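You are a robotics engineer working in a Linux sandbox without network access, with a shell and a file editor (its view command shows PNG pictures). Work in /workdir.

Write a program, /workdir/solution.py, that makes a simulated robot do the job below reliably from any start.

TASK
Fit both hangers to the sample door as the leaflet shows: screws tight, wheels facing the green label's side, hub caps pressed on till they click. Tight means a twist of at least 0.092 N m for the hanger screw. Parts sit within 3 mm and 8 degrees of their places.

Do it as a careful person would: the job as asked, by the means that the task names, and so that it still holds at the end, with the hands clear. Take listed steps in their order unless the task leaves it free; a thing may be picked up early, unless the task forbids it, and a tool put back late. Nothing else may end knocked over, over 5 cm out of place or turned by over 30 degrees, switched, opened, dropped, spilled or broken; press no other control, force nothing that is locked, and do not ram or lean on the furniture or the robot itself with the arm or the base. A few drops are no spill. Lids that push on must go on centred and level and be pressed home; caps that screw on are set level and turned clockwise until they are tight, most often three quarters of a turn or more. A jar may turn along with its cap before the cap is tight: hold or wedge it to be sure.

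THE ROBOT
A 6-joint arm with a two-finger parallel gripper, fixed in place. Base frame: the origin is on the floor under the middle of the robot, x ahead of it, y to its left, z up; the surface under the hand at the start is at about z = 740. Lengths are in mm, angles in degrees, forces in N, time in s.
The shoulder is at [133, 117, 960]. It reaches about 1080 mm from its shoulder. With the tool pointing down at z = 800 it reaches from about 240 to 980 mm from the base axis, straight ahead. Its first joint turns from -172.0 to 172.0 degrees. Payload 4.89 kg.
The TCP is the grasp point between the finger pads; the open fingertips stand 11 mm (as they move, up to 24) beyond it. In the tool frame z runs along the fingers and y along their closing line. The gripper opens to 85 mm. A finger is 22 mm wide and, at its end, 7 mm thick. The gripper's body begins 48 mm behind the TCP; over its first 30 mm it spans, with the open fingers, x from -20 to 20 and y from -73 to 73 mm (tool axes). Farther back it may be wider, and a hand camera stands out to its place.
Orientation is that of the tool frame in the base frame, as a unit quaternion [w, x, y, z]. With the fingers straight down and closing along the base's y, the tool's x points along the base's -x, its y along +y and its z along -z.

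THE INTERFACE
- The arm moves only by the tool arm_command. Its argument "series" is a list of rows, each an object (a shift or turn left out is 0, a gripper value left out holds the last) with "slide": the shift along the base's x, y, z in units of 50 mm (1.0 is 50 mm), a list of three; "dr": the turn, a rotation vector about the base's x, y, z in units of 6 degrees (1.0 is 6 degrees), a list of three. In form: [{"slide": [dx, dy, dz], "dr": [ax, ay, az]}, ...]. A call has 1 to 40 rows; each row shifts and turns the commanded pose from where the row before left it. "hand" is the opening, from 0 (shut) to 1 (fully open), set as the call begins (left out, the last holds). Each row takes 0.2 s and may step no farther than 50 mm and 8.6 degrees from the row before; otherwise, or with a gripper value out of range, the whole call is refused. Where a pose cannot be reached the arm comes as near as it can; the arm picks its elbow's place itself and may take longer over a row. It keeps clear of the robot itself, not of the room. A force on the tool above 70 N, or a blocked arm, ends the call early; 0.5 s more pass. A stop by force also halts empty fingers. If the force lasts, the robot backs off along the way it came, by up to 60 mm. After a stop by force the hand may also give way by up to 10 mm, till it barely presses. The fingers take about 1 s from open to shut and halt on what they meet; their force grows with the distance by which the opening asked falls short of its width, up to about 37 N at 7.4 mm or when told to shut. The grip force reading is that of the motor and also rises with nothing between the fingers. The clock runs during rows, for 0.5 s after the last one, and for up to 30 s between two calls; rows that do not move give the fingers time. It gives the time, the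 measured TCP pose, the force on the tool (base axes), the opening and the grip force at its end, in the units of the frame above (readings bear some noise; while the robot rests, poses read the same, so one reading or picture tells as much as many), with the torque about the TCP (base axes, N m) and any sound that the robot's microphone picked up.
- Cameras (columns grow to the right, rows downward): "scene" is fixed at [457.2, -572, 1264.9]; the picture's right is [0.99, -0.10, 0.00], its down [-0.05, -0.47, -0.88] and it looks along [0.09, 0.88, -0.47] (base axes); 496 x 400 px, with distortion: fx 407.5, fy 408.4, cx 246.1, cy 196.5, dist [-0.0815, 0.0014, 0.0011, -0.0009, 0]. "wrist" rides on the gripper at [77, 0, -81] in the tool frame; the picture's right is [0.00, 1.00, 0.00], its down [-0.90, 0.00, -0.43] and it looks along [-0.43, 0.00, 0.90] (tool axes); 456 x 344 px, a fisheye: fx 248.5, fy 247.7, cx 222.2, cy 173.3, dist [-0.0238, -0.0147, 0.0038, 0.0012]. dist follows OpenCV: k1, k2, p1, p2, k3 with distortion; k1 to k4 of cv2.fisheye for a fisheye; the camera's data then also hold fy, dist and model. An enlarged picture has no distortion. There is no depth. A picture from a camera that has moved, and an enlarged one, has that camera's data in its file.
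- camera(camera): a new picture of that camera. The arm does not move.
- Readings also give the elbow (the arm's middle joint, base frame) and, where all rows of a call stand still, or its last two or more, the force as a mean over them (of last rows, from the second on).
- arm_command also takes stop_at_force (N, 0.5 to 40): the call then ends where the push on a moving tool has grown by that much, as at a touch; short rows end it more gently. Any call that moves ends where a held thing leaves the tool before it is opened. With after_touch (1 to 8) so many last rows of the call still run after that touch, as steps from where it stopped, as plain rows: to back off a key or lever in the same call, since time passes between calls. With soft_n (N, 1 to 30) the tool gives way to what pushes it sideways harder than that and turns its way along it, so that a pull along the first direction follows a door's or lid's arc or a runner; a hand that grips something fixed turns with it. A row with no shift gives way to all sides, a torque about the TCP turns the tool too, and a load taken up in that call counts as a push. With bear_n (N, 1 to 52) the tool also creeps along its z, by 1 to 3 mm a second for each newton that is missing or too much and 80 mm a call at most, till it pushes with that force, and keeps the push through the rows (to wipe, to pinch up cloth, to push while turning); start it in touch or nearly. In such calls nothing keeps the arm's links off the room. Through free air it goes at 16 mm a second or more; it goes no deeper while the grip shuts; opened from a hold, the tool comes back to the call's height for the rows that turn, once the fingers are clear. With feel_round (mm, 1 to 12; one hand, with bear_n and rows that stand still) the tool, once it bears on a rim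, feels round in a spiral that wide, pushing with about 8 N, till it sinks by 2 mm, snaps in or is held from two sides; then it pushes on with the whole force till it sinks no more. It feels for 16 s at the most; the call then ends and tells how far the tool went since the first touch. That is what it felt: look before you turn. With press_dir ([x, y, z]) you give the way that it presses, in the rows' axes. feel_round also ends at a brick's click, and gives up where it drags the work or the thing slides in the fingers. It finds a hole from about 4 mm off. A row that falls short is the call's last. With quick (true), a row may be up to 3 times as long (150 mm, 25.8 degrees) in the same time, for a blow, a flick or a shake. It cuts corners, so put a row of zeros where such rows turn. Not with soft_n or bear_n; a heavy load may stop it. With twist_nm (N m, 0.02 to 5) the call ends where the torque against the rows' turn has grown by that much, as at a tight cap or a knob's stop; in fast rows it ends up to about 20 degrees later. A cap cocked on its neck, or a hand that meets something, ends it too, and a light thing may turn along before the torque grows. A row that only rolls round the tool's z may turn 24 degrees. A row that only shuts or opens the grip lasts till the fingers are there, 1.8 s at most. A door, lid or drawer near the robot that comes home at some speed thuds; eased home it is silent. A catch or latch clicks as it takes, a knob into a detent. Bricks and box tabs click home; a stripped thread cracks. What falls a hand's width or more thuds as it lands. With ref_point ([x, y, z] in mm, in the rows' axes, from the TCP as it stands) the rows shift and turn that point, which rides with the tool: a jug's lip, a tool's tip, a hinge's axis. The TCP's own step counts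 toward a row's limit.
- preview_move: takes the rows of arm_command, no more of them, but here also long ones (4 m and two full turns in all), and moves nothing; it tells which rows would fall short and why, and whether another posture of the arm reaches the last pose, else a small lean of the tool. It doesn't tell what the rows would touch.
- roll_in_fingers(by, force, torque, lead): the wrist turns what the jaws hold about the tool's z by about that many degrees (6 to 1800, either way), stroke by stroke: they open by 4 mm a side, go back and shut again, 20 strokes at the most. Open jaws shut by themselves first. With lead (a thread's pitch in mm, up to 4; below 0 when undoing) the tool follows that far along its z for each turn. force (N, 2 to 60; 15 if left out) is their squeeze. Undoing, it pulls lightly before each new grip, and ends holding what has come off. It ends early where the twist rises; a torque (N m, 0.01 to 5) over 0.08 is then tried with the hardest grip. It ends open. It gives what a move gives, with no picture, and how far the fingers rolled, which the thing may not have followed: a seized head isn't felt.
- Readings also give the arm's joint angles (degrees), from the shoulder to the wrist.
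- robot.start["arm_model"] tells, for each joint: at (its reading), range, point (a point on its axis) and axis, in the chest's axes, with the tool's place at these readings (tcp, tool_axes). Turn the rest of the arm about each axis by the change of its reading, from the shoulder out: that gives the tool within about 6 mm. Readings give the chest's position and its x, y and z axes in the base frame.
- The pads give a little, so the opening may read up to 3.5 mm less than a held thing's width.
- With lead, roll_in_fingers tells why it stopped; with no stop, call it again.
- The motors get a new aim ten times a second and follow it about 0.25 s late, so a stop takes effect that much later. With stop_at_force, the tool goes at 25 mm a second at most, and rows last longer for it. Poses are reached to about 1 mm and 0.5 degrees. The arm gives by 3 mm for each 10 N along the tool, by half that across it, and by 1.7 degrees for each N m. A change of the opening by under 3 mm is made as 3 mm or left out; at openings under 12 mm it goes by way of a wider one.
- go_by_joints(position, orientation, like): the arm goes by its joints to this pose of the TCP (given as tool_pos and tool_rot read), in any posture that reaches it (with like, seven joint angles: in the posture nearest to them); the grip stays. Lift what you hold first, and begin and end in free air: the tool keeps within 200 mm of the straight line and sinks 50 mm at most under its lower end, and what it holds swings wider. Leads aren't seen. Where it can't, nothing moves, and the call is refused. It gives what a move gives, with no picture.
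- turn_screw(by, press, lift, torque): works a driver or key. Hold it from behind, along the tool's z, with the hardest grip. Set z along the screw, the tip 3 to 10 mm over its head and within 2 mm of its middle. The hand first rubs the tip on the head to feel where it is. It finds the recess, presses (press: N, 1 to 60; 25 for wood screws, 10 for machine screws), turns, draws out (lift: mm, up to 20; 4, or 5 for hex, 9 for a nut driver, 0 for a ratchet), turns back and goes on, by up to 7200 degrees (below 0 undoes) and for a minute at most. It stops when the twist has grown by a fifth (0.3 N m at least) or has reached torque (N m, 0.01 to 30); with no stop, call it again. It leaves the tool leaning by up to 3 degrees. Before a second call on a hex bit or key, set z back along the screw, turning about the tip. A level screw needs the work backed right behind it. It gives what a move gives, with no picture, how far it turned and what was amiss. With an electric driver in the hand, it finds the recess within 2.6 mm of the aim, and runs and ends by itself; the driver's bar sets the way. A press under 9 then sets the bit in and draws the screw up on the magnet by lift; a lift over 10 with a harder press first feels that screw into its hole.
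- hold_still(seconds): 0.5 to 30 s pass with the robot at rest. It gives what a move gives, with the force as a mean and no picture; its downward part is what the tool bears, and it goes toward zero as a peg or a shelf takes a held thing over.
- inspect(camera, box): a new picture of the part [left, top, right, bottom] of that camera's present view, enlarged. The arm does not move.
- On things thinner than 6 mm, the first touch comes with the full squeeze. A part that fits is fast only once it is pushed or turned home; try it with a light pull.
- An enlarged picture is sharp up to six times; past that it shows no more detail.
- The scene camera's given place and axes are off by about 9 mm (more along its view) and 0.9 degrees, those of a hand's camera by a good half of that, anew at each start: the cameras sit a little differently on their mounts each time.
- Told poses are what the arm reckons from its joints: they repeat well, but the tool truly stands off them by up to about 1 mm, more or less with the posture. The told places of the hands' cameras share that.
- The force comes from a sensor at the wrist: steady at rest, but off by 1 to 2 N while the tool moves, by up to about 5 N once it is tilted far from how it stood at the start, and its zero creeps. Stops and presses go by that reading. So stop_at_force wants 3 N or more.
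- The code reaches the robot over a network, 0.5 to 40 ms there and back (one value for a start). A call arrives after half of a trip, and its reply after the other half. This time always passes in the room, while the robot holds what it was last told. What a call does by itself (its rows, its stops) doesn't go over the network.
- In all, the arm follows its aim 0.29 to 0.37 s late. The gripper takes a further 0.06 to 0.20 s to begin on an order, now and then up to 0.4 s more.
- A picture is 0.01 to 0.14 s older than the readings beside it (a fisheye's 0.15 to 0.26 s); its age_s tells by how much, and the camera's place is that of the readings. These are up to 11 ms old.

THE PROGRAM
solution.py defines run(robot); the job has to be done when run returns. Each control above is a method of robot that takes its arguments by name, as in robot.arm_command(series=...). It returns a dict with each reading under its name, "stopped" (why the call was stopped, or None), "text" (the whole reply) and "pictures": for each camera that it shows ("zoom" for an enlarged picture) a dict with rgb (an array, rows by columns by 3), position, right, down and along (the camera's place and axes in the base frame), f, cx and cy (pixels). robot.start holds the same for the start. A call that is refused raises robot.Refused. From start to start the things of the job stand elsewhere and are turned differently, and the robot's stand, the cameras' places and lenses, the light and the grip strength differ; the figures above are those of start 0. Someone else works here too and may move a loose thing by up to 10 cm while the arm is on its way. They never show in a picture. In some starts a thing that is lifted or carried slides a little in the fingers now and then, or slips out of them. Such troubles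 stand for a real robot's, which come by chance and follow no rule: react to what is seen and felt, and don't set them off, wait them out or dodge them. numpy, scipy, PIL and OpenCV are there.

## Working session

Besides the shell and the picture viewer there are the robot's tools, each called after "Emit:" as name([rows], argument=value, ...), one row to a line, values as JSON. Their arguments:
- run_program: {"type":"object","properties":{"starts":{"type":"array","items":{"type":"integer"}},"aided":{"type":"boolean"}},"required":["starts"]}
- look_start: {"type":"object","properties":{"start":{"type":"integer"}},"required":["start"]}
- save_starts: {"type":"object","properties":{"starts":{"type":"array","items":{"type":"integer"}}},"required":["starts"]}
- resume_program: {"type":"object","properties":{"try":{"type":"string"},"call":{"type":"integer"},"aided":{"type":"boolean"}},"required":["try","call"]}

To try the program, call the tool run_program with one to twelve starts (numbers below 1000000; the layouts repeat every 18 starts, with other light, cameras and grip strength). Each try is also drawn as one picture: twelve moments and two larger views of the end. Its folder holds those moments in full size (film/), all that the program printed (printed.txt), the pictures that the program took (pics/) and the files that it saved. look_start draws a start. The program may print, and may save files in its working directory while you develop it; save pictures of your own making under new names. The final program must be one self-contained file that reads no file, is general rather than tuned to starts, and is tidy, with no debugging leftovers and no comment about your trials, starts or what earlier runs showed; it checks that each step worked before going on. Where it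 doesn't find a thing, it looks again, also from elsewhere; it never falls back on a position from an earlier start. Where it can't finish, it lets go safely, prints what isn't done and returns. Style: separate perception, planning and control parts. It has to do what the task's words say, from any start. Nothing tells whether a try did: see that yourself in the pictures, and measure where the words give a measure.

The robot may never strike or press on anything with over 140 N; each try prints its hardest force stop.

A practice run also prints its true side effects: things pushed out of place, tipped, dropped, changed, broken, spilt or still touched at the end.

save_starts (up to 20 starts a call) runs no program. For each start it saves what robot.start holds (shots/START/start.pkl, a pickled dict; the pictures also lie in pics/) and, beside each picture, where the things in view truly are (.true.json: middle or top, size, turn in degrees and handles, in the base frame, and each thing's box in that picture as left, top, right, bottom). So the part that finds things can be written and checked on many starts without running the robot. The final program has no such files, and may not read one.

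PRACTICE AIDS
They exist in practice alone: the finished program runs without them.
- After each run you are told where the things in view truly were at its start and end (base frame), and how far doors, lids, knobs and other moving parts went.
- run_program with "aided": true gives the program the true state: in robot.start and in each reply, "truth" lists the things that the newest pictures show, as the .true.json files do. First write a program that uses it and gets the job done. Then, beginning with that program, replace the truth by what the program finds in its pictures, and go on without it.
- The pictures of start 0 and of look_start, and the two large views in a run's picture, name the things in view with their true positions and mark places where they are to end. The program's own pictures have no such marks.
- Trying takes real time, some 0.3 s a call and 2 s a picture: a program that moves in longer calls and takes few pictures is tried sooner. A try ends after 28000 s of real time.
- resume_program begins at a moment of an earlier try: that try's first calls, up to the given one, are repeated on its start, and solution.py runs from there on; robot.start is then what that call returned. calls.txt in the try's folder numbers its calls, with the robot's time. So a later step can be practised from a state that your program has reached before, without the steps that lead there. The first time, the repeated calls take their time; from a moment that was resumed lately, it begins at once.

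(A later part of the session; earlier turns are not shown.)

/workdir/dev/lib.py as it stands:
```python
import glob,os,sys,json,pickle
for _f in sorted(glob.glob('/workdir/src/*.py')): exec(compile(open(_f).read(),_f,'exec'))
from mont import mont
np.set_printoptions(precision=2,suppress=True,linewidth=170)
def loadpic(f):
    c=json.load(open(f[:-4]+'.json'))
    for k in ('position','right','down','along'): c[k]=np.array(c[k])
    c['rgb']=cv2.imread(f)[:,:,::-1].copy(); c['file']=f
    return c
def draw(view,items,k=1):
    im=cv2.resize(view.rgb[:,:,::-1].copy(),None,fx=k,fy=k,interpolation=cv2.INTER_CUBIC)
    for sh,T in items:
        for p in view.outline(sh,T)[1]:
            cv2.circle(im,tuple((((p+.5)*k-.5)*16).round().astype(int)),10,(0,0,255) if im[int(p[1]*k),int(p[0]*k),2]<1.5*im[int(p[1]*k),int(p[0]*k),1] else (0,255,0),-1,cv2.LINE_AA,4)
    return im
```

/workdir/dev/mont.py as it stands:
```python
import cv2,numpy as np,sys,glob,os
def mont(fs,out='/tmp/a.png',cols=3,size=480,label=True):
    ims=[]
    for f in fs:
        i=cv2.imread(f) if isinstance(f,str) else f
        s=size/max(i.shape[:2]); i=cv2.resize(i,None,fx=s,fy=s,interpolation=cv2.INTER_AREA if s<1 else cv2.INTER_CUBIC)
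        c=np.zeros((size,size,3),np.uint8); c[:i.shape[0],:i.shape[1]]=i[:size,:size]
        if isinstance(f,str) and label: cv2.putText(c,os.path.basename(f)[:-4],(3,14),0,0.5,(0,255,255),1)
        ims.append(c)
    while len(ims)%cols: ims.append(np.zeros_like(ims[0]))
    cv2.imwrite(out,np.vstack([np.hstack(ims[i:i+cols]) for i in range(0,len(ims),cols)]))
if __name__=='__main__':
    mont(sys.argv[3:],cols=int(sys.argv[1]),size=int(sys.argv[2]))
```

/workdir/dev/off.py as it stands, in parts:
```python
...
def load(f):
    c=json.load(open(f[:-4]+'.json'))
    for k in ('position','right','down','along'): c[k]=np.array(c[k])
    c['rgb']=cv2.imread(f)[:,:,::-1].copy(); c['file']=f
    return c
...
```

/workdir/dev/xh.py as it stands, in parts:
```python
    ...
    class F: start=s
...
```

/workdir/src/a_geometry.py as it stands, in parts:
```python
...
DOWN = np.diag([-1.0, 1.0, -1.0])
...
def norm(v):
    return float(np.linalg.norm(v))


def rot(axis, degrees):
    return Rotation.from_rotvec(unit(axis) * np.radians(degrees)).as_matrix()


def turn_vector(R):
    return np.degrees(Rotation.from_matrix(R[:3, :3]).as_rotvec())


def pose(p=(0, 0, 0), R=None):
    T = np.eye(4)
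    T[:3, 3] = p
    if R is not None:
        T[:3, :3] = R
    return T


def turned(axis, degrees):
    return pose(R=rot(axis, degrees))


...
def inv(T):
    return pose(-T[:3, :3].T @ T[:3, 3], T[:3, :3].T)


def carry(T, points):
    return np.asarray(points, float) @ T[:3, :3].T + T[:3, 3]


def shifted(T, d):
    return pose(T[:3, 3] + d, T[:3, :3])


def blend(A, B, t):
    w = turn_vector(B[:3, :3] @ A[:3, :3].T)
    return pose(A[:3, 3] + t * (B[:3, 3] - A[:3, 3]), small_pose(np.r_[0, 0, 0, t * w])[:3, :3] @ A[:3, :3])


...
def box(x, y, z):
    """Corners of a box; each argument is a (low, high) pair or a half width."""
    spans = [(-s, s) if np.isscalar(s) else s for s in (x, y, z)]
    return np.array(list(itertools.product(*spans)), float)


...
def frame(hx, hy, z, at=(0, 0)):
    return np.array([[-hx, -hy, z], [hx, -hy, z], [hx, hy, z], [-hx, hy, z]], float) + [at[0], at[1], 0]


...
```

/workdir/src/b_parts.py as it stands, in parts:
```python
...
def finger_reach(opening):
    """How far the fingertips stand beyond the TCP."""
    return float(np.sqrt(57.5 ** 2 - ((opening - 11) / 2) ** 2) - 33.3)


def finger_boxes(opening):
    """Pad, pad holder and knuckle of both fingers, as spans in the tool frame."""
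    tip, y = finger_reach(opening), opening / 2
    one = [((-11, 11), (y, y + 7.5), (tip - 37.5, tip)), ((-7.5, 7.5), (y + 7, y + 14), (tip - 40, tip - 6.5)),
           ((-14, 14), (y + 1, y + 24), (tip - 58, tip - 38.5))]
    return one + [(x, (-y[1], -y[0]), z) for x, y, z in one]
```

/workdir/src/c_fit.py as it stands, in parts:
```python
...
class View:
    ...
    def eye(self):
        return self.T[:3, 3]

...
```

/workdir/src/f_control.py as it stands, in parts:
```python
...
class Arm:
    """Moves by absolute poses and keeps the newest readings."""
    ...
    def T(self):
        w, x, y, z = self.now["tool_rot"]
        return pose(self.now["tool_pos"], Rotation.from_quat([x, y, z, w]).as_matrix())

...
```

View /workdir/start0/pics/000_scene.png

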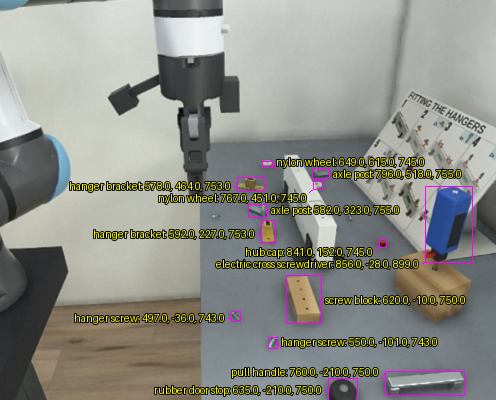

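```bash
cd /workdir && ls shots/2 shots/2/pics && python3 -c "
import json,pickle
s=pickle.load(open('shots/2/start.pkl','rb'))
print({k:(v if k not in('pictures',) else list(v)) for k,v in s.items()})
t=json.load(open('shots/2/pics/000_scene.true.json'))
for x in (t if isinstance(t,list) else t.get('things',t)): print(x)
"; cd dev; python3 mont.py 3 640 ../shots/{0,1,2,3,4,5}/pics/000_scene.png
```

```text
shots/2:
pics
start.pkl

shots/2/pics:
000_scene.json
000_scene.png
000_scene.true.json
000_wrist.json
000_wrist.png
000_wrist.true.json
{'stopped': None, 'text': 'time: 0.0\ntool_pos: [502.0, -90.1, 1067.5]\ntool_rot: [0.0, 0.0, 1.0, 0.0]\ncontact_force: [0.0, 0.0, 0.0]\ntorque: [0.0, 0.0, 0.0]\nopening: 85.1\ngripper_force: 0.0\njoint angles: [-28.8, -7.3, 0.0, 107.9, 100.6, 90.0, -28.8]\nelbow: [15.9, 32.0, 1382.0]\nchest position: [-0.1, -0.2, 960.0]\nchest axes: [[1.0, 0.0, 0.0], [0.0, 1.0, 0.0], [0.0, 0.0, 1.0]]', 'time': 0.0, 'tool_pos': [502.0, -90.1, 1067.5], 'tool_rot': [0.0, 0.0, 1.0, 0.0], 'contact_force': [0.0, 0.0, 0.0], 'torque': [0.0, 0.0, 0.0], 'opening': 85.1, 'gripper_force': 0.0, 'joint angles': [-28.8, -7.3, 0.0, 107.9, 100.6, 90.0, -28.8], 'elbow': [15.9, 32.0, 1382.0], 'chest position': [-0.1, -0.2, 960.0], 'chest axes': [[1.0, 0.0, 0.0], [0.0, 1.0, 0.0], [0.0, 0.0, 1.0]], 'pictures': ['scene', 'wrist'], 'arm_model': {'at': [-28.77, -7.34, 0.0, 107.93, 100.57, 90.02, -28.78], 'range': [[-170.0, 170.0], [-95.0, 112.0], [0.0, 0.0], [2.0, 164.0], [-66.0, 273.0], [-170.0, 170.0], [-175.0, 175.0]], 'point': [[60.0, 0.0, 0.0], [126.4, 121.0, 0.0], [126.4, 121.0, 0.0], [15.8, 32.3, 421.5], [353.5, -153.2, 349.5], [414.7, -41.9, 349.5], [502.3, -90.0, 249.4]], 'axis': [[0.0, 0.0, 1.0], [0.4813, 0.8766, 0.0], [0.0, 0.0, 0.0], [0.4813, 0.8766, 0.0], [-0.4813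, -0.8766, 0.0], [-0.8766, 0.4813, 0.0004], [-0.0005, -0.0001, -1.0]], 'slides': [False, False, False, False, False, False, False], 'tcp': [502.2, -90.0, 107.4], 'tool_axes': [[-1.0, -0.0002, 0.0005], [-0.0002, 1.0, -0.0001], [-0.0005, -0.0001, -1.0]]}}
{'name': 'hanger bracket', 'centre': [555.0, 429.0, 753.0], 'size': [76.0, 26.0, 27.0], 'yaw': 4.0, 'tilt': 0, 'foot_top_z': [740.0, 767.0], 'box': [133, 271, 163, 302]}
{'name': 'axle post', 'centre': [670.0, 418.0, 755.0], 'size': [19.0, 54.0, 30.0], 'yaw': 43.0, 'tilt': 0, 'foot_top_z': [740.0, 770.0], 'box': [120, 237, 136, 258]}
{'name': 'nylon wheel', 'centre': [405.0, -31.0, 745.0], 'size': [34.0, 34.0, 10.0], 'yaw': 131.0, 'tilt': 0, 'foot_top_z': [740.0, 750.0], 'box': [343, 223, 357, 236]}
{'name': 'hanger bracket', 'centre': [620.0, 513.0, 753.0], 'size': [76.0, 26.0, 27.0], 'yaw': -60.0, 'tilt': 0, 'foot_top_z': [740.0, 767.0], 'box': [83, 269, 114, 302]}
{'name': 'axle post', 'centre': [509.0, 154.0, 755.0], 'size': [19.0, 54.0, 30.0], 'yaw': 47.0, 'tilt': 0, 'foot_top_z': [740.0, 770.0], 'box': [257, 228, 267, 248]}
{'name': 'hanger screw', 'centre': [384.0, 55.0, 743.0], 'size': [9.0, 9.0, 20.0], 'yaw': 45.0, 'tilt': 81, 'foot_top_z': [736.0, 750.0], 'box': [327, 250, 334, 258]}
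{'name': 'hanger screw', 'centre': [409.0, 87.0, 743.0], 'size': [9.0, 9.0, 20.0], 'yaw': 139.0, 'tilt': 81, 'foot_top_z': [736.0, 750.0]}
{'name': 'hub cap', 'centre': [513.0, 31.0, 745.0], 'size': [16.0, 16.0, 11.0], 'yaw': -68.0, 'tilt': 0, 'foot_top_z': [740.0, 751.0], 'box': [297, 209, 304, 217]}
{'name': 'hanger screw', 'centre': [449.0, 111.0, 744.0], 'size': [9.0, 9.0, 20.0], 'yaw': -75.0, 'tilt': 81, 'foot_top_z': [737.0, 750.0]}
{'name': 'hub cap', 'centre': [376.0, 253.0, 745.0], 'size': [16.0, 16.0, 11.0], 'yaw': -39.0, 'tilt': 0, 'foot_top_z': [740.0, 751.0], 'box': [260, 297, 268, 307]}
{'name': 'electric cross screwdriver', 'centre': [749.0, -76.0, 899.0], 'size': [42.0, 42.0, 134.0], 'yaw': -105.0, 'tilt': 0, 'foot_top_z': [832.0, 966.0], 'box': [266, 72, 289, 122]}
{'name': 'screw block', 'centre': [520.0, -60.0, 750.0], 'size': [100.0, 40.0, 20.0], 'yaw': -90.0, 'tilt': 0, 'foot_top_z': [740.0, 760.0], 'box': [305, 178, 346, 210]}
{'name': 'way bar (green end pushed in: it drives in; red: o', 'centre': [744.0, -74.0, 848.0], 'moves': 'slides', 'axis': [-0.97, 0.26, -0.01], 'now': 5.0, 'shut_open': [-5.0, 5.0], 'box': [276, 116, 281, 123]}
{'name': 'rubber door stop', 'centre': [535.0, -260.0, 750.0], 'size': [38.0, 38.0, 21.0], 'yaw': -90.0, 'tilt': 0, 'foot_top_z': [740.0, 761.0], 'box': [367, 152, 382, 167]}
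{'name': 'tool block', 'centre': [750.0, -76.0, 775.0], 'size': [105.0, 70.0, 70.0], 'yaw': -105.0, 'tilt': 0, 'foot_top_z': [740.0, 810.0], 'box': [251, 115, 298, 158]}
{'name': 'pull handle', 'centre': [660.0, -260.0, 750.0], 'size': [112.0, 16.0, 21.0], 'yaw': -2.0, 'tilt': 0, 'foot_top_z': [740.0, 761.0], 'box': [327, 122, 358, 149]}
```

View /tmp/a.png

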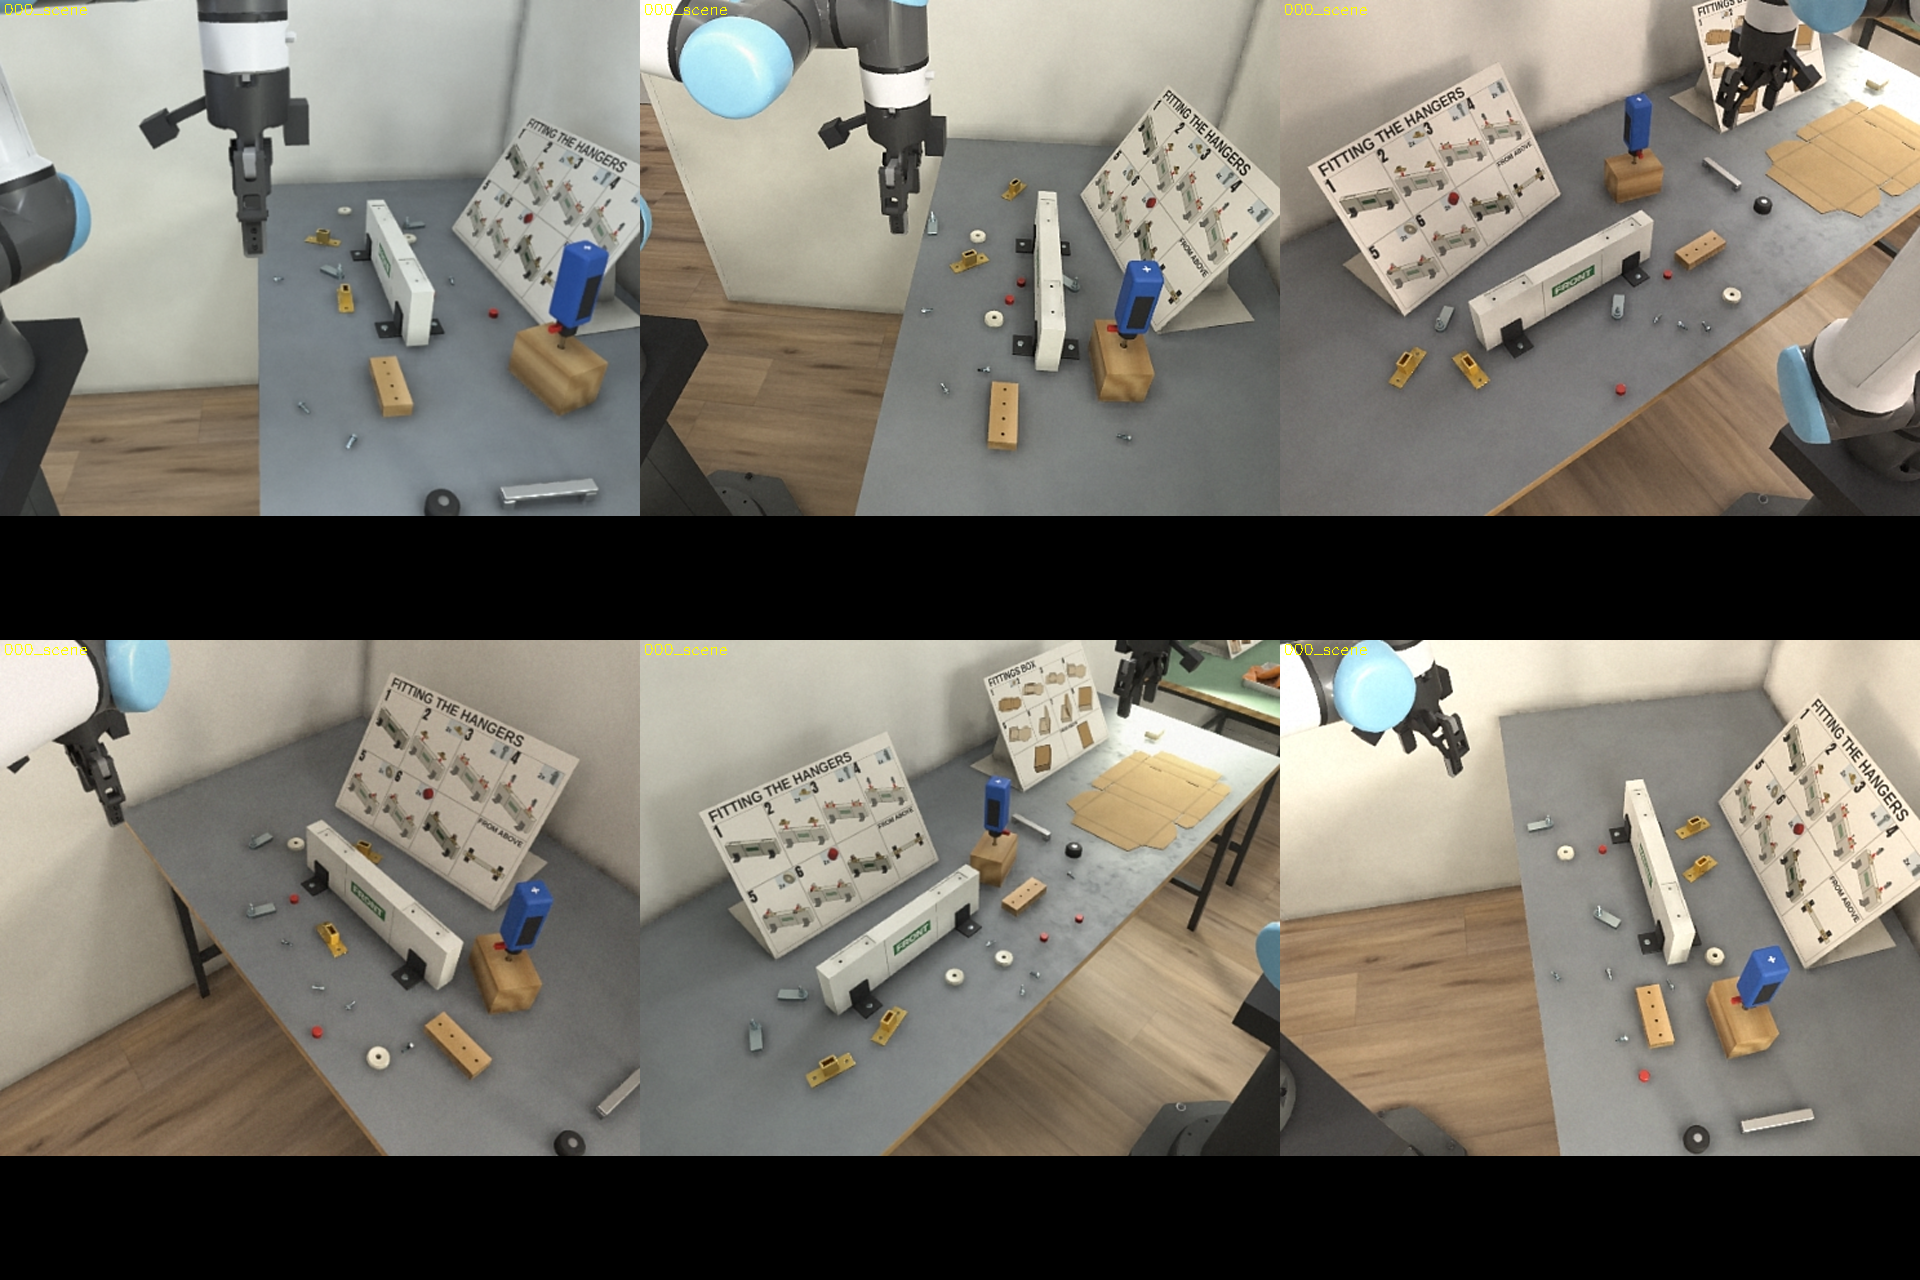

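```bash
cd /workdir && cat runs/010_start2/calls.txt | head -100; cat dev/x3.py dev/x4.py dev/x5.py dev/x6.py; ls runs/010_start2
```

```text
1 3.9 s arm_command
2 5.3 s arm_command
3 6.3 s hold_still
4 9.6 s arm_command
5 10.6 s hold_still
6 12.2 s arm_command
7 13.3 s hold_still
8 14.1 s arm_command
9 15.1 s hold_still
10 15.9 s arm_command
11 16.9 s hold_still
12 17.7 s arm_command
13 18.7 s hold_still
14 19.9 s arm_command
15 21.4 s arm_command
16 24.2 s arm_command
17 25.2 s hold_still
18 25.2 s inspect
19 27.5 s arm_command
20 28.5 s arm_command
21 29.9 s arm_command
22 31.3 s arm_command
23 32.3 s arm_command
24 33.3 s hold_still
25 33.4 s inspect
26 36.0 s arm_command
27 37.0 s hold_still
28 37.0 s inspect
29 37.9 s arm_command
30 38.7 s arm_command
31 39.5 s arm_command
32 40.4 s arm_command
33 41.2 s arm_command
34 42.0 s arm_command
35 43.0 s hold_still
36 45.9 s arm_command
37 46.9 s hold_still
38 64.1 s arm_command
39 65.1 s hold_still
40 65.9 s arm_command
41 67.2 s arm_command
42 69.0 s arm_command
43 72.4 s arm_command
44 73.4 s hold_still
45 73.4 s inspect
46 74.2 s arm_command
47 77.5 s arm_command
48 79.5 s arm_command
49 80.7 s arm_command
50 81.5 s arm_command
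51 86.1 s arm_command
52 87.1 s hold_still
53 88.8 s arm_command
54 90.6 s arm_command
55 94.0 s arm_command
56 95.0 s hold_still
57 95.0 s inspect
58 97.9 s arm_command
59 98.9 s hold_still
60 98.9 s inspect
61 100.5 s arm_command
62 105.4 s arm_command
63 106.8 s arm_command
64 107.7 s arm_command
65 108.5 s arm_command
66 109.3 s arm_command
67 110.1 s arm_command
68 110.9 s arm_command
69 111.7 s arm_command
70 112.8 s hold_still
71 112.8 s inspect
72 115.2 s arm_command
73 116.2 s hold_still
74 117.0 s arm_command
75 117.9 s arm_command
76 118.7 s arm_command
77 119.5 s arm_command
78 120.3 s arm_command
79 121.1 s arm_command
80 122.3 s arm_command
81 123.3 s hold_still
82 123.3 s inspect
83 125.2 s arm_command
84 126.2 s hold_still
85 126.2 s inspect
86 130.5 s arm_command
87 131.5 s hold_still
88 131.5 s inspect
89 132.4 s arm_command
90 133.2 s arm_command
91 134.0 s arm_command
92 134.9 s arm_command
93 135.7 s arm_command
94 136.5 s arm_command
95 137.5 s hold_still
96 137.5 s inspect
97 143.7 s arm_command
98 144.7 s hold_still
99 144.8 s inspect
100 145.8 s arm_command
def run(robot):
    a,e=setup(robot); show(a,'start')
    goal=DOOR@pose([115,0,0],rot(Z,180))
    W=pose([586.5,325.57,841.8+32],rot(Z,270)@DOWN)
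    a.set_opening(28); a.go(pose([*a.p[:2],930],DOWN),shifted(W,[0,0,50])); a.go(W,step=8); a.set_opening(0); show(a,'grip')
    a.shift([0,-.6,0]); wiggle(a,1.0,X,Y,6,-Z); a.rest(); show(a,'rest'); a.set_opening(28); a.shift([0,0,60])
    locate(a,e,BRACKET,goal,DOWN,(2,2,2,2,2,2))
    T=find_screw(a,e,[449,111],DOWN)
    G,G2=pick_screw(a,e,T,54,False)
    hole=DOOR@pose([143,0,3+16])
    up=G[:3,2]; R=swing(a.T[:3,:3]@up,Z)@a.T[:3,:3]; R=rot(Z,90-heading(-R[:,2]))@R
    W=pose(hole[:3,3]-R@G[:3,3],R)
    a.go(pose([*a.p[:2],930],a.T[:3,:3]),pose([*W[:2,3],930],R),shifted(W,[0,0,12])); print(a.joints)
    inhand(a,e,SCREW,G,(.5,.3,.5,1,8,1))
    fine(a,shifted(W,[0,0,2])); v=e.look(hole[:3,3]-[0,0,8],20); dump(v,[(SCREW,a.T@G),(BRACKET,goal)])
    a.shift([0,0,-14],step=.5,stop_at_force=3); a.rest(); show(a,'in',W); v=e.look(hole[:3,3]-[0,0,8],20); dump(v,[(SCREW,a.T@G),(BRACKET,goal)])
    a.set_opening(17); show(a,'open'); v=e.look(hole[:3,3]-[0,0,8],20); dump(v,[(BRACKET,goal)])
    a.shift(-a.T[:3,2]*40,step=8); v=e.look(hole[:3,3]-[0,0,8],20); dump(v,[(BRACKET,goal)])
    print([t for t in robot.camera(camera='wrist')['truth']['things'] if t['name'].startswith('hanger')] if isinstance(a.now['truth'],dict) else robot.camera(camera='wrist')['truth'])
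def run(robot):
    a,e=setup(robot)
    for k in (115,-115):
      P=carry(DOOR,[k,0,5])
      for yaw,tilt in ((0,25),(0,-35),(80,0),(-80,0),(160,-10)):
        R=rot(Z,yaw)@rot(Y,tilt)@DOWN; t=e.aimed(P,200 if tilt<=0 else 180,R)
        a.go(pose([*a.p[:2],960],a.T[:3,:3]),pose([*P[:2],960],rot(Z,yaw/2)@DOWN),t)
        e.look(P,45)
        if k>0 and yaw==0: e.look(P+[0,28,0],15); e.look(P-[0,28,0],15)
def run(robot):
    a=Arm(robot); out=[]
    print((inv(a.T)@camera_pose(robot.start['pictures']['wrist']))[:3,3])
    for p in ([500,0,1080],[500,350,1080]):
      for yaw,tilt in ((0,0),(80,0),(160,0),(0,-45),(-80,0),(-140,0),(0,30)):
        a.go(pose(p,rot(Z,yaw/2)@DOWN)); a.go(pose(p,rot(Z,yaw)@rot(Y,tilt)@DOWN)); a.rest()
        r=robot.inspect(camera='wrist',box=[100,100,180,180]); c=camera_pose(r['pictures']['zoom'])
        m=inv(a.T)@c; print(p,yaw,tilt,m[:3,3],turn_vector(m)); out.append((a.T,c))
        a.go(pose(p,rot(Z,yaw/2)@DOWN))
    A=np.vstack([np.c_[T[:3,:3],np.eye(3)] for T,c in out]); b=np.concatenate([c[:3,3]-T[:3,3] for T,c in out])
    x=np.linalg.lstsq(A,b,rcond=None)[0]; print(x,(A@x-b).std())
def run(robot):
    import pickle
    a,e=setup(robot); out=[]; a.set_opening(85)
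    for k in (115,-115):
      P=carry(DOOR,[k,0,0])
      for yaw,tilt,d in ((0,0,150),(0,0,300),(0,-45,190),(80,-10,160),(90,-40,220),(150,-10,170),(-80,0,160),(-90,-40,220),(-130,-10,170),(0,35,200)):
        R=rot(Z,yaw)@rot(Y,tilt)@DOWN; t=e.aimed(P,d,R)
        if t[2,3]<880: t=e.aimed(P,d+30,R)
        a.go(pose([*a.p[:2],980],a.T[:3,:3]),pose([*P[:2],980],rot(Z,yaw/2)@DOWN),shifted(t,[0,0,30]),t)
        v=e.look(P,45); out.append((a.T,v.told,v.rgb,v.f,v.centre,(k,yaw,tilt,d)))
        a.go(shifted(t,[0,0,50]),pose([*P[:2],980],rot(Z,yaw/2)@DOWN))
    pickle.dump(out,open('cal.pkl','wb'))
calls.txt
film
film.png
pics
printed.txt
solution.py
v001.png
v002.png
v003.png
v004.png
v005hand.png
v006hand.png
v007.png
v008.png
v009.png
v010.png
```

```bash
cd /workdir && cat runs/010_start2/printed.txt | cut -c1-220; cat runs/009_start2/printed.txt | cut -c1-220 | head -40; cat dev/x1.py dev/x2.py
```

```text
start [587.6 322.1 933.1] F [-0.5 -0.6 -0.2] op 28.4 0.1  ['3.01 times; it has an f, cx and cy of its own']
grip [585.2 326.1 873.5] F [-3.96 -0.44  0.7 ] op 14.9 32.5  
wiggle [585.2 325.8 873.4] F [-8.28 -0.32  6.3 ] op 14.9 33.2  
rest [585.2 325.8 873.3] F [-8.03 -0.25  5.51] op 14.9 32.9  
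located [586.71 325.51 842.18] (np.float64(0.7837193165110663), np.float64(463.03819418255466))
screw [448.54 116.4  743.19] 102.49828772661544 (np.float64(0.5611358856946989), np.float64(80.51702107421806))
fine5 (array([0.78, 0.12, 0.22]), array([ 0.11, -0.07,  0.03])) F [-1.  -0.9  1.2] op 17.5 0.0  
touch (array([0.48, 0.12, 1.12]), array([ 0.19, -0.14,  0.07])) F [-1.3  -1.13  1.77] op 17.5 0.0  
fine5 (array([-0.32,  0.32,  0.4 ]), array([-0.21,  0.18,  0.07])) F [-0.9 -0.8  1.8] op 17.5 0.1  
grip (array([-0.32,  0.32,  0.3 ]), array([-0.21,  0.18,  0.07])) F [-0.79 -0.94  1.92] op 9.2 33.0  
screw head in tool [-9.59 -0.31 22.27]
inhand shift [-0.1   0.46 -0.08] turn [ 0.59 -0.45 -0.3 ] (np.float64(0.6466857705171909), np.float64(72.67421137567575))
[  31.    19.     0.   106.4  122.1  124.7 -175.6]
inhand shift [-0.21  0.43  0.03] turn [ 0.46 -0.66 -0.24] (np.float64(0.522391231298924), np.float64(71.73054916743658))
fine5 (array([-55.79, -80.07,  47.38]), array([  2.35, -42.54, -49.29])) F [-1.1 -0.9  1.3] op 9.2 33.0  ['out of reach, approached as far as the arm can: row 1 (row 1: joint 6 at its end (1 is at the shoulder); short by
in (array([-55.69, -79.57,  35.08]), array([  2.43, -42.47, -49.33])) F [-0.86 -0.57  1.07] op 9.2 33.0  
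open [530.4 292.2 911.6] F [-0.83 -0.54  1.14] op 16.8 0.0  ['heard: thud']
[{'name': 'hanger bracket', 'centre': [555.0, 429.0, 753.0], 'size': [76.0, 26.0, 27.0], 'yaw': 4.0, 'tilt': 0, 'foot_top_z': [740.0, 767.0]}, {'name': 'axle post', 'centre': [670.0, 418.0, 755.0], 'size': [19.0, 54.0, 3
start [585.2 327.8 876.6] F [-0.21 -0.44  0.65] op 14.9 33.1  
feel [585.4 325.  872.1] F [-1.2   0.06  6.93] op 14.9 32.7  ['the tool went since the first touch: [0.1, -2.9, -4.3]']
rest [585.5 325.  872.1] F [-5.02  1.25  5.43] op 14.9 32.7  
relief [585.4 324.9 872.3] F [-3.5  1.1  1.8] op 14.9 32.3  
located [586.5  325.57 841.8 ] (np.float64(0.7583175962463659), np.float64(462.95349037287554))
screw [448.52 116.25 743.19] 102.61648162782619 (np.float64(0.5420948502968141), np.float64(80.53402341250218))
screw [415.72  89.16 743.19] 19.026558761552373 (np.float64(0.6431955960866698), np.float64(87.82253407865818))
screw [379.59  56.49 743.19] 165.67009321190093 (np.float64(0.6469613380362331), np.float64(82.38197833741496))
def run(robot):
    a,e=setup(robot)
    a.go(pose([480,330,900],DOWN),hand=0); a.go(pose([480,330,TZ+24.2+6],DOWN)); show(a,'above')
    a.rest(); show(a,'rest')
    a.shift([0,0,-10],step=.5,stop_at_force=3); show(a,'touch'); a.rest(); show(a,'rest'); 
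    for i in range(4): a.shift([0,0,.5]); a.rest(); show(a,'up')
    a.shift([0,0,100],step=40)
    for P,yaw,k,gy in (([620,513,TZ],-60,115,0),([555,429,TZ],4,-115,0)):
        a.set_opening(30)
        T=locate(a,e,BRACKET,pose(P,rot(Z,yaw)),DOWN)
        G=inv(pose([0,0,8+24],rot(Z,gy)@DOWN))   # part in tool
        W=T@inv(G)
        a.go(shifted(W,[0,0,90])); a.go(shifted(W,[0,0,25])); a.go(W,step=8); show(a,'at',W)
        a.set_opening(0); show(a,'grip'); a.shift([0,0,20]); G=inhand(a,e,BRACKET,G)
        goal=DOOR@pose([k,0,0],rot(Z,180 if k>0 else 180)); W=goal@inv(G)
        a.go(pose([*a.p[:2],W[2,3]+50],a.T[:3,:3]),shifted(W,[0,0,50]),shifted(W,[0,0,12]))
        G=inhand(a,e,BRACKET,G); W=goal@inv(G)
        fine(a,shifted(W,[0,0,5])); a.rest(); show(a,'rest',W)
        a.shift([0,0,-9],step=.5,stop_at_force=5); show(a,'down',W); a.rest(); show(a,'rest',W)
        v=e.look(goal[:3,3],50); dump(v,[(BRACKET,goal)])
        a.set_opening(28); a.shift([0,0,60]);  
        locate(a,e,BRACKET,goal,DOWN,(2,2,2,2,2,2))
def run(robot):
    a,e=setup(robot); show(a,'start')
    a.send([{}]*5,bear_n=10,feel_round=5); show(a,'feel'); a.rest(); show(a,'rest')
    a.shift([0,0,2]); show(a,'relief')
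    a.set_opening(28); a.shift([0,0,60])
    goal=DOOR@pose([115,0,0],rot(Z,180))
    locate(a,e,BRACKET,goal,DOWN,(2,2,2,2,2,2))
    a.set_opening(20)
    for P in ([449,111],[409,87],[384,55]): find_screw(a,e,P,DOWN)
```

```bash
cd /workdir && python3 - <<'E'
import pickle,numpy as np
np.set_printoptions(precision=1,suppress=True)
for s in range(18):
    m=pickle.load(open(f'shots/{s}/start.pkl','rb')); c=m['chest position']; m=m['arm_model']
    P=np.array(m['point']); A=np.array(m['axis']); o=(P-P[0])@A[1]; F=P-o[:,None]*A[1]
    print(s,c,P[0],o,np.linalg.norm(F[3]-F[1]).round(1),np.linalg.norm(F[4]-F[3]).round(1),((P[6]-P[5])@-A[5]).round(1),((m['tcp']-P[5])@A[6]).round(1))
E
```

```text
0 [0.0, 0.1, 960.1] [60.  0.  0.] [  0.  138.  138.    7.    7.1 134.  133.9] 425.0 392.1 100.0 242.1
1 [-0.1, -0.1, 959.9] [60.  0.  0.] [  0.  138.  138.    7.    7.  134.  133.9] 425.0 392.0 100.0 242.0
2 [-0.1, -0.2, 960.0] [60.  0.  0.] [  0. 138. 138.   7.   7. 134. 134.] 425.0 392.0 100.0 242.1
3 [-0.1, 0.0, 959.9] [60.  0.  0.] [  0.  138.  138.    7.    7.  134.  134.1] 425.0 392.0 100.0 242.0
4 [0.1, 0.2, 960.0] [60.  0.  0.] [  0.  138.  138.    7.    7.  134.  134.1] 425.0 392.0 100.0 242.0
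5 [0.0, 0.1, 960.0] [60.  0.  0.] [  0. 138. 138.   7.   7. 134. 134.] 425.0 392.0 99.9 242.0
6 [0.0, -0.1, 960.0] [60.  0.  0.] [  0.  138.  138.    7.    7.  134.  134.2] 425.0 391.9 100.0 242.0
7 [-0.1, 0.1, 960.1] [60.  0.  0.] [  0. 138. 138.   7.   7. 134. 134.] 425.0 391.9 99.9 242.0
8 [0.1, -0.2, 960.1] [60.  0.  0.] [  0. 138. 138.   7.   7. 134. 134.] 425.0 391.9 100.0 242.0
9 [-0.0, 0.0, 959.9] [60.  0.  0.] [  0. 138. 138.   7.   7. 134. 134.] 425.0 392.0 100.0 242.0
10 [-0.1, -0.2, 960.0] [60.  0.  0.] [  0. 138. 138.   7.   7. 134. 134.] 425.0 392.0 100.0 242.1
11 [-0.1, 0.1, 960.1] [60.  0.  0.] [  0. 138. 138.   7.   7. 134. 134.] 425.0 392.0 100.0 242.1
12 [-0.0, 0.0, 959.9] [60.  0.  0.] [  0.  138.  138.    7.    7.  134.  134.1] 425.0 392.0 99.9 242.1
13 [0.1, -0.0, 960.0] [60.  0.  0.] [  0. 138. 138.   7.   7. 134. 134.] 425.0 392.0 100.0 242.1
14 [0.1, -0.0, 959.9] [60.  0.  0.] [  0.  138.  138.    7.1   7.1 134.  134. ] 425.0 392.0 100.0 242.1
15 [-0.1, 0.0, 960.2] [60.  0.  0.] [  0. 138. 138.   7.   7. 134. 134.] 424.9 391.9 100.0 242.0
16 [-0.1, -0.1, 959.8] [60.  0.  0.] [  0. 138. 138.   7.   7. 134. 134.] 425.0 392.0 99.9 242.0
17 [-0.0, -0.0, 959.9] [60.  0.  0.] [  0.  138.  138.    7.    7.1 134.  134. ] 425.0 392.0 100.0 242.0
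```

```bash
cd /workdir && cat > src/e_plan.py <<'E'


# =====================================================================================
# Planning: the arm's joints, clearances and routes
# =====================================================================================

def axis_turns(axis, degrees):
    return Rotation.from_rotvec(np.radians(degrees)[:, None] * axis).as_matrix()


class Kinematics:
    """Closed-form joints of the arm, elbow up and wrist as at the start."""

    def __init__(self, start):
        model = start["arm_model"]
        chest, axes = np.array(start["chest position"]), np.array(model["axis"])
        points = np.array(model["point"]) + chest
        self.foot = points[0]
        self.offsets = (points - self.foot) @ axes[1]
        flat = points - self.offsets[:, None] * axes[1]
        self.upper, self.fore = norm(flat[3] - flat[1]), norm(flat[4] - flat[3])
        self.neck = float((points[5] - points[6]) @ axes[5])
        self.hand = float((model["tcp"] + chest - points[5]) @ axes[6])
        self.limits = np.delete(np.array(model["range"]), 2, axis=0)

    def joints(self, poses):
        """Joint angles for each pose; not a number where it is out of reach."""
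        tool_x, tool_z = poses[:, :3, 0], poses[:, :3, 2]
        centre = poses[:, :3, 3] - self.hand * tool_z - self.foot
        with np.errstate(invalid="ignore", divide="ignore"):
            q1 = np.arctan2(centre[:, 1], centre[:, 0]) - np.arcsin(self.offsets[5] / np.hypot(*centre[:, :2].T))
            out, side = np.c_[np.cos(q1), np.sin(q1), 0 * q1], np.c_[-np.sin(q1), np.cos(q1), 0 * q1]
            roll = np.arcsin(-(tool_z * side).sum(1))
            pitch = np.arctan2(-(tool_z * out).sum(1), -tool_z[:, 2])
            neck = np.cos(pitch)[:, None] * out - np.sin(pitch)[:, None] * Z
            wrist = centre - self.neck * neck
            r, z = (wrist * out).sum(1), wrist[:, 2]
            q3 = np.arccos((r * r + z * z - self.upper ** 2 - self.fore ** 2) / (2 * self.upper * self.fore))
            q2 = np.arctan2(r, z) - np.arctan2(self.fore * np.sin(q3), self.upper + self.fore * np.cos(q3))
            q6 = np.arctan2((tool_x * np.cross(neck, tool_z)).sum(1), -(tool_x * neck).sum(1))
        return np.degrees(np.c_[q1, q2, q3, q2 + q3 - pitch, roll + np.pi / 2, q6])

    @staticmethod
    def wrist_axes(q):
        return axis_turns(Z, q[:, 0]) @ axis_turns(Y, q[:, 1] + q[:, 2] - q[:, 3])

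    def orientation(self, q):
        return self.wrist_axes(q) @ axis_turns(-X, q[:, 4] - 90) @ DOWN @ axis_turns(Z, q[:, 5])

    def slack(self, q):
        """How many degrees each posture keeps from joint limits and from awkward postures."""
        room = np.minimum(q - self.limits[:, 0], self.limits[:, 1] - q).min(1)
        awkward = np.min([q[:, 2] - 15, q[:, 4] - 15, 150 - q[:, 2], q[:, 3] + 20, 195 - q[:, 3]], axis=0)
        return np.nan_to_num(np.minimum(room, awkward), nan=-90)

    def links(self, q):
        """Boxes round the upper arm, the forearm and two wrist housings."""
        turn = axis_turns(Z, q[:, 0])
        upper, fore, wrist = turn @ axis_turns(Y, q[:, 1]), turn @ axis_turns(Y, q[:, 1] + q[:, 2]), self.wrist_axes(q)
        elbow = self.foot + self.upper * upper[:, :, 2]
        end, side = elbow + self.fore * fore[:, :, 2], turn[:, :, 1]
        centres = [(self.foot + elbow) / 2 + self.offsets[1] * side, (elbow + end) / 2 + self.offsets[3] * side,
                   end + 30 * side, end + self.offsets[5] * side + 15 * wrist[:, :, 0]]
        halves = [(60, 65, self.upper / 2 + 60), (48, 55, self.fore / 2 + 42), (45, 75, 45), (75, 45, 45)]
        return np.stack(centres, 1), np.stack([upper, fore, wrist, wrist], 1), np.array(halves, float)


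class Boxes:
    """A set of oriented boxes."""

    def __init__(self, centres=(), axes=(), halves=()):
        self.centres, self.halves = np.reshape(centres, (-1, 3)), np.reshape(halves, (-1, 3))
        self.axes = np.reshape(axes, (-1, 3, 3))

    @staticmethod
    def round(*clouds, grow=0.0):
        low, high = (np.array([f(c, axis=0) for c in clouds]) for f in (np.min, np.max))
        return Boxes((low + high) / 2, [np.eye(3)] * len(clouds), (high - low) / 2 + grow)

    def at(self, T):
        return Boxes(carry(T, self.centres), T[:3, :3] @ self.axes, self.halves)

    def __add__(self, other):
        return Boxes(*(np.concatenate([getattr(self, k), getattr(other, k)]) for k in ("centres", "axes", "halves")))

    def gaps(self, centres, axes, halves, far=40.0):
        """For each of the given boxes, a lower bound of its distance from this set (far at the most)."""
        local = np.einsum("noi,oij->noj", centres[:, None] - self.centres, self.axes)
        rough = np.linalg.norm(np.maximum(np.abs(local) - self.halves, 0), axis=2) - np.linalg.norm(halves, axis=1)[:, None]
        n, o = np.nonzero(rough < far)
        C = np.swapaxes(self.axes[o], 1, 2) @ axes[n]
        A, t, mine, theirs = np.abs(C), local[n, o], self.halves[o], halves[n]
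        gap = np.maximum((np.abs(t) - mine - np.einsum("mij,mj->mi", A, theirs)).max(1),
                         (np.abs(np.einsum("mij,mi->mj", C, t)) - theirs - np.einsum("mij,mi->mj", A, mine)).max(1))
        a, b = [1, 2, 0], [2, 0, 1]
        apart = (np.abs(t[:, b, None] * C[:, a] - t[:, a, None] * C[:, b]) - mine[:, a, None] * A[:, b] - mine[:, b, None] * A[:, a]
                 - theirs[:, None, a] * A[:, :, b] - theirs[:, None, b] * A[:, :, a])
        length = np.sqrt(np.maximum(1 - C * C, 1e-9))
        gap = np.maximum(gap, np.where(length > 0.02, apart / length, -far).max((1, 2)))
        out = np.full(len(centres), far)
        np.minimum.at(out, n, gap)
        return out

    def hide(self, points, eye):
        """Which points have one of the boxes between them and the eye."""
        start = np.einsum("noi,oij->noj", points[:, None] - self.centres, self.axes)
        run = np.einsum("noi,oij->noj", np.broadcast_to((eye - points)[:, None], start.shape), self.axes)
        run = np.where(np.abs(run) < 1e-9, 1e-9, run)
        a, b = (-self.halves - start) / run, (self.halves - start) / run
        return (np.maximum(np.minimum(a, b).max(2), 0) < np.minimum(np.maximum(a, b).min(2), 1)).any(1)


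def hand_boxes(opening):
    """The fingers, the gripper's body, the camera and the last wrist link, in the tool frame."""
    width = 62 + 11 * opening / 85
    links = [box(20, width, (-95, -45)), box(20, min(width, opening / 2 + 38), (-45, finger_reach(opening) - 54))]
    body = [box(38, 38, (-200, -92)), box((-56, -32), 17, (-127, -88)), box((63, 103), 14, (-124, -84)),
            box((35, 70), 8, (-132, -100)), box(42, 42, (-300, -200))]
    return Boxes.round(*(box(*spans) for spans in finger_boxes(opening))) + Boxes.round(*links, grow=1) + Boxes.round(*body, grow=4)


class Planner:
    """Knows what stands in the room, and finds poses and routes that keep clear of it."""

    def __init__(self, kinematics, table):
        self.kinematics, self.table = kinematics, table
        self.things = {"stand": Boxes.round(box((-300, 200), 220, (0, 830)), box((-60, 180), 130, (830, 1040)))}

    def obstacles(self, without=()):
        return sum((boxes for name, boxes in self.things.items() if name not in without), Boxes())

    def clearance(self, poses, body, without=(), table_margin=0.0):
        """For each tool pose, the least gap between the arm with this body and the room; negative out of reach."""
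        poses = np.reshape(poses, (-1, 4, 4))
        q = self.kinematics.joints(poses)
        ok = self.kinematics.slack(q) > 2
        out = np.full(len(poses), -99.0)
        if not ok.any():
            return out
        poses, n = poses[ok], int(ok.sum())
        centres = np.einsum("nij,bj->nbi", poses[:, :3, :3], body.centres) + poses[:, None, :3, 3]
        hand = centres, poses[:, None, :3, :3] @ body.axes, body.halves
        least = []
        for (centres, axes, halves), skip, spare in ((hand, without, 0), (self.kinematics.links(q[ok]), ("stand",), 8)):
            halves = np.broadcast_to(halves, centres.shape)
            gaps = self.obstacles(skip).gaps(centres.reshape(-1, 3), axes.reshape(-1, 3, 3), halves.reshape(-1, 3))
            height = centres[..., 2] - (np.abs(axes[..., 2, :]) * halves).sum(2) - self.table
            least += [gaps.reshape(n, -1).min(1) - spare, height.min(1) - spare + (0 if spare else table_margin)]
        out[ok] = np.min(least, axis=0)
        return out

    def line(self, A, B, step=10.0):
        """Poses from A to B: the TCP on a straight line, the tool turned so that no joint passes its end."""
        qa, qb = self.kinematics.joints(np.array([A, B]))
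        if not np.isfinite([qa, qb]).all():
            return np.array([blend(A, B, t) for t in np.linspace(0, 1, 2 + int(norm(B[:3, 3] - A[:3, 3]) / step))])
        direct = norm(turn_vector(B @ inv(A)))
        around = norm(np.r_[(qb - qa)[4], (qb - qa)[5] - (qb - qa)[0], (qb - qa)[1:4] @ [1, 1, -1]])
        t = np.linspace(0, 1, 2 + int(max(norm(B[:3, 3] - A[:3, 3]), 3.5 * max(direct, around)) / step))[:, None]
        poses = np.tile(np.eye(4), (len(t), 1, 1))
        poses[:, :3, 3] = A[:3, 3] + t * (B[:3, 3] - A[:3, 3])
        if around < 150 and around < 1.3 * direct + 15:
            poses[:, :3, :3] = Rotation.from_rotvec(t * np.radians(turn_vector(B @ inv(A)))).as_matrix() @ A[:3, :3]
            if self.smooth(poses):
                return poses
        poses[:, :3, :3] = self.kinematics.orientation(qa + t * (qb - qa))
        return poses

    def smooth(self, poses):
        q = self.kinematics.joints(poses)
        return bool(np.isfinite(q).all() and np.abs(np.diff(q, axis=0)).max() < 20 and self.kinematics.slack(q).min() > 0)

    def ways(self, A, B):
        """Lists of corner poses between A and B, the lowest and shortest first."""
        def raised(T, z):
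            return pose([*T[:2, 3], max(z, T[2, 3])], T[:3, :3])

        def upright(T, z):
            q = self.kinematics.joints(T[None])
            q[:, 3], q[:, 4], q[:, 5] = q[:, 1] + q[:, 2], 90, np.clip(q[:, 5], -120, 120)
            return pose([*T[:2, 3], z], self.kinematics.orientation(np.nan_to_num(q))[0])

        yield []
        top = max(A[2, 3], B[2, 3])
        heights = [top] + [z for z in self.table + np.array([90, 130, 170, 210, 260, 310, 370, 440, 520]) if z > top + 10]
        for z in heights:
            yield [raised(A, z), raised(B, z)]
            yield [raised(A, z), pose(raised(B, z)[:3, 3], A[:3, :3]), raised(B, z)]
            yield [raised(A, z), pose(raised(A, z)[:3, 3], B[:3, :3]), raised(B, z)]
        for z in heights:
            yield [raised(A, z), upright(A, z), upright(B, z), raised(B, z)]
            backs = [shifted(T, -60 * T[:3, 2]) for T in (A, B)]
            yield [backs[0], raised(backs[0], z), raised(backs[1], z), backs[1]]
            yield [backs[0], upright(backs[0], z), upright(backs[1], z), backs[1]]
        chance = np.random.default_rng(0)
        for _ in range(60):
            z = chance.choice(heights)
            middle = upright(blend(A, B, chance.random()), z)
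            middle = pose(middle[:3, 3] + chance.normal(0, 120, 3) * [1, 1, 0], rot(Z, chance.normal(0, 40)) @ middle[:3, :3])
            yield [raised(A, chance.choice(heights)), middle, raised(B, chance.choice(heights))]

    def route(self, A, B, body, without=(), margin=14.0):
        """Straight legs (arrays of poses) that lead from A to B, or None."""
        ends = self.clearance([A, B], body, without)
        for corners in self.ways(A, B):
            stops = [A] + [T for before, T in zip([A] + corners, corners + [B]) if not np.allclose(before, T, atol=1e-3)]
            legs = [self.line(*pair) for pair in zip(stops, stops[1:])]
            if not legs:
                return []
            poses = np.concatenate(legs)
            gone = np.r_[0, np.cumsum(np.linalg.norm(np.diff(poses[:, :3, 3], axis=0), axis=1))]
            wanted = np.minimum(margin, np.minimum(ends[0] + 0.15 * np.maximum(gone - 30, 0), ends[1] + 0.15 * np.maximum(gone[-1] - gone - 30, 0)))
            if self.smooth(poses) and (self.clearance(poses, body, without) >= wanted - 0.6).all():
                return legs
        return None
E
cd dev && python3 - <<'E'
from lib import *
import time
s=pickle.load(open('/workdir/shots/2/start.pkl','rb'))
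K=Kinematics(s)
class F: start=s
a=Arm(F); print(K.joints(a.T[None]),a.joints)
print(K.orientation(K.joints(a.T[None]))-a.T[:3,:3])
R=rot(Z,70)@rot(Y,40)@DOWN@rot(Z,30); T=pose([600,200,900],R); q=K.joints(T[None]); print(q,K.orientation(q)-R)
m=s['arm_model']; 
def fk(q):
    q=np.insert(q,2,0); T=np.eye(4)
    for p,ax,d in zip(m['point'],m['axis'],q-m['at']):
        if norm(ax)>0: T=T@pose(p)@turned(ax,d)@pose(-np.array(p))
    return shifted(T@pose(m['tcp'],np.array(m['tool_axes']).T),[0,0,960])
print(fk(q[0])-T)
P=Planner(K,740); D=pose([585,210,842],rot(Z,90)); P.things['door']=Boxes.round(box(180,17.5,(-102,3))).at(D)
t=time.time(); r=P.route(pose([450,100,790],DOWN),pose([700,200,800],rot(Z,100)@rot(Y,40)@DOWN),hand_boxes(17)); print(time.time()-t,[(len(l),l[-1][:3,3]) for l in r])
E
```

```text
[[-28.77  -7.37 107.94 100.57  90.   -28.77]] [-28.8  -7.3   0.  107.9 100.6  90.  -28.8]
[[[ 0.  0.  0.]
  [-0.  0. -0.]
  [-0. -0.  0.]]]
[[ 19.03  33.97  83.43  89.54 119.95 -13.38]] [[[ 0.  0.  0.]
  [ 0.  0. -0.]
  [ 0. -0.  0.]]]
[[ 0.   -0.   -0.    0.12]
 [-0.   -0.    0.    0.25]
 [ 0.    0.    0.   -0.03]
 [ 0.    0.    0.    0.  ]]
0.03490161895751953 [(14, array([450., 100., 910.])), (38, array([700., 200., 910.])), (13, array([700., 200., 800.]))]
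```

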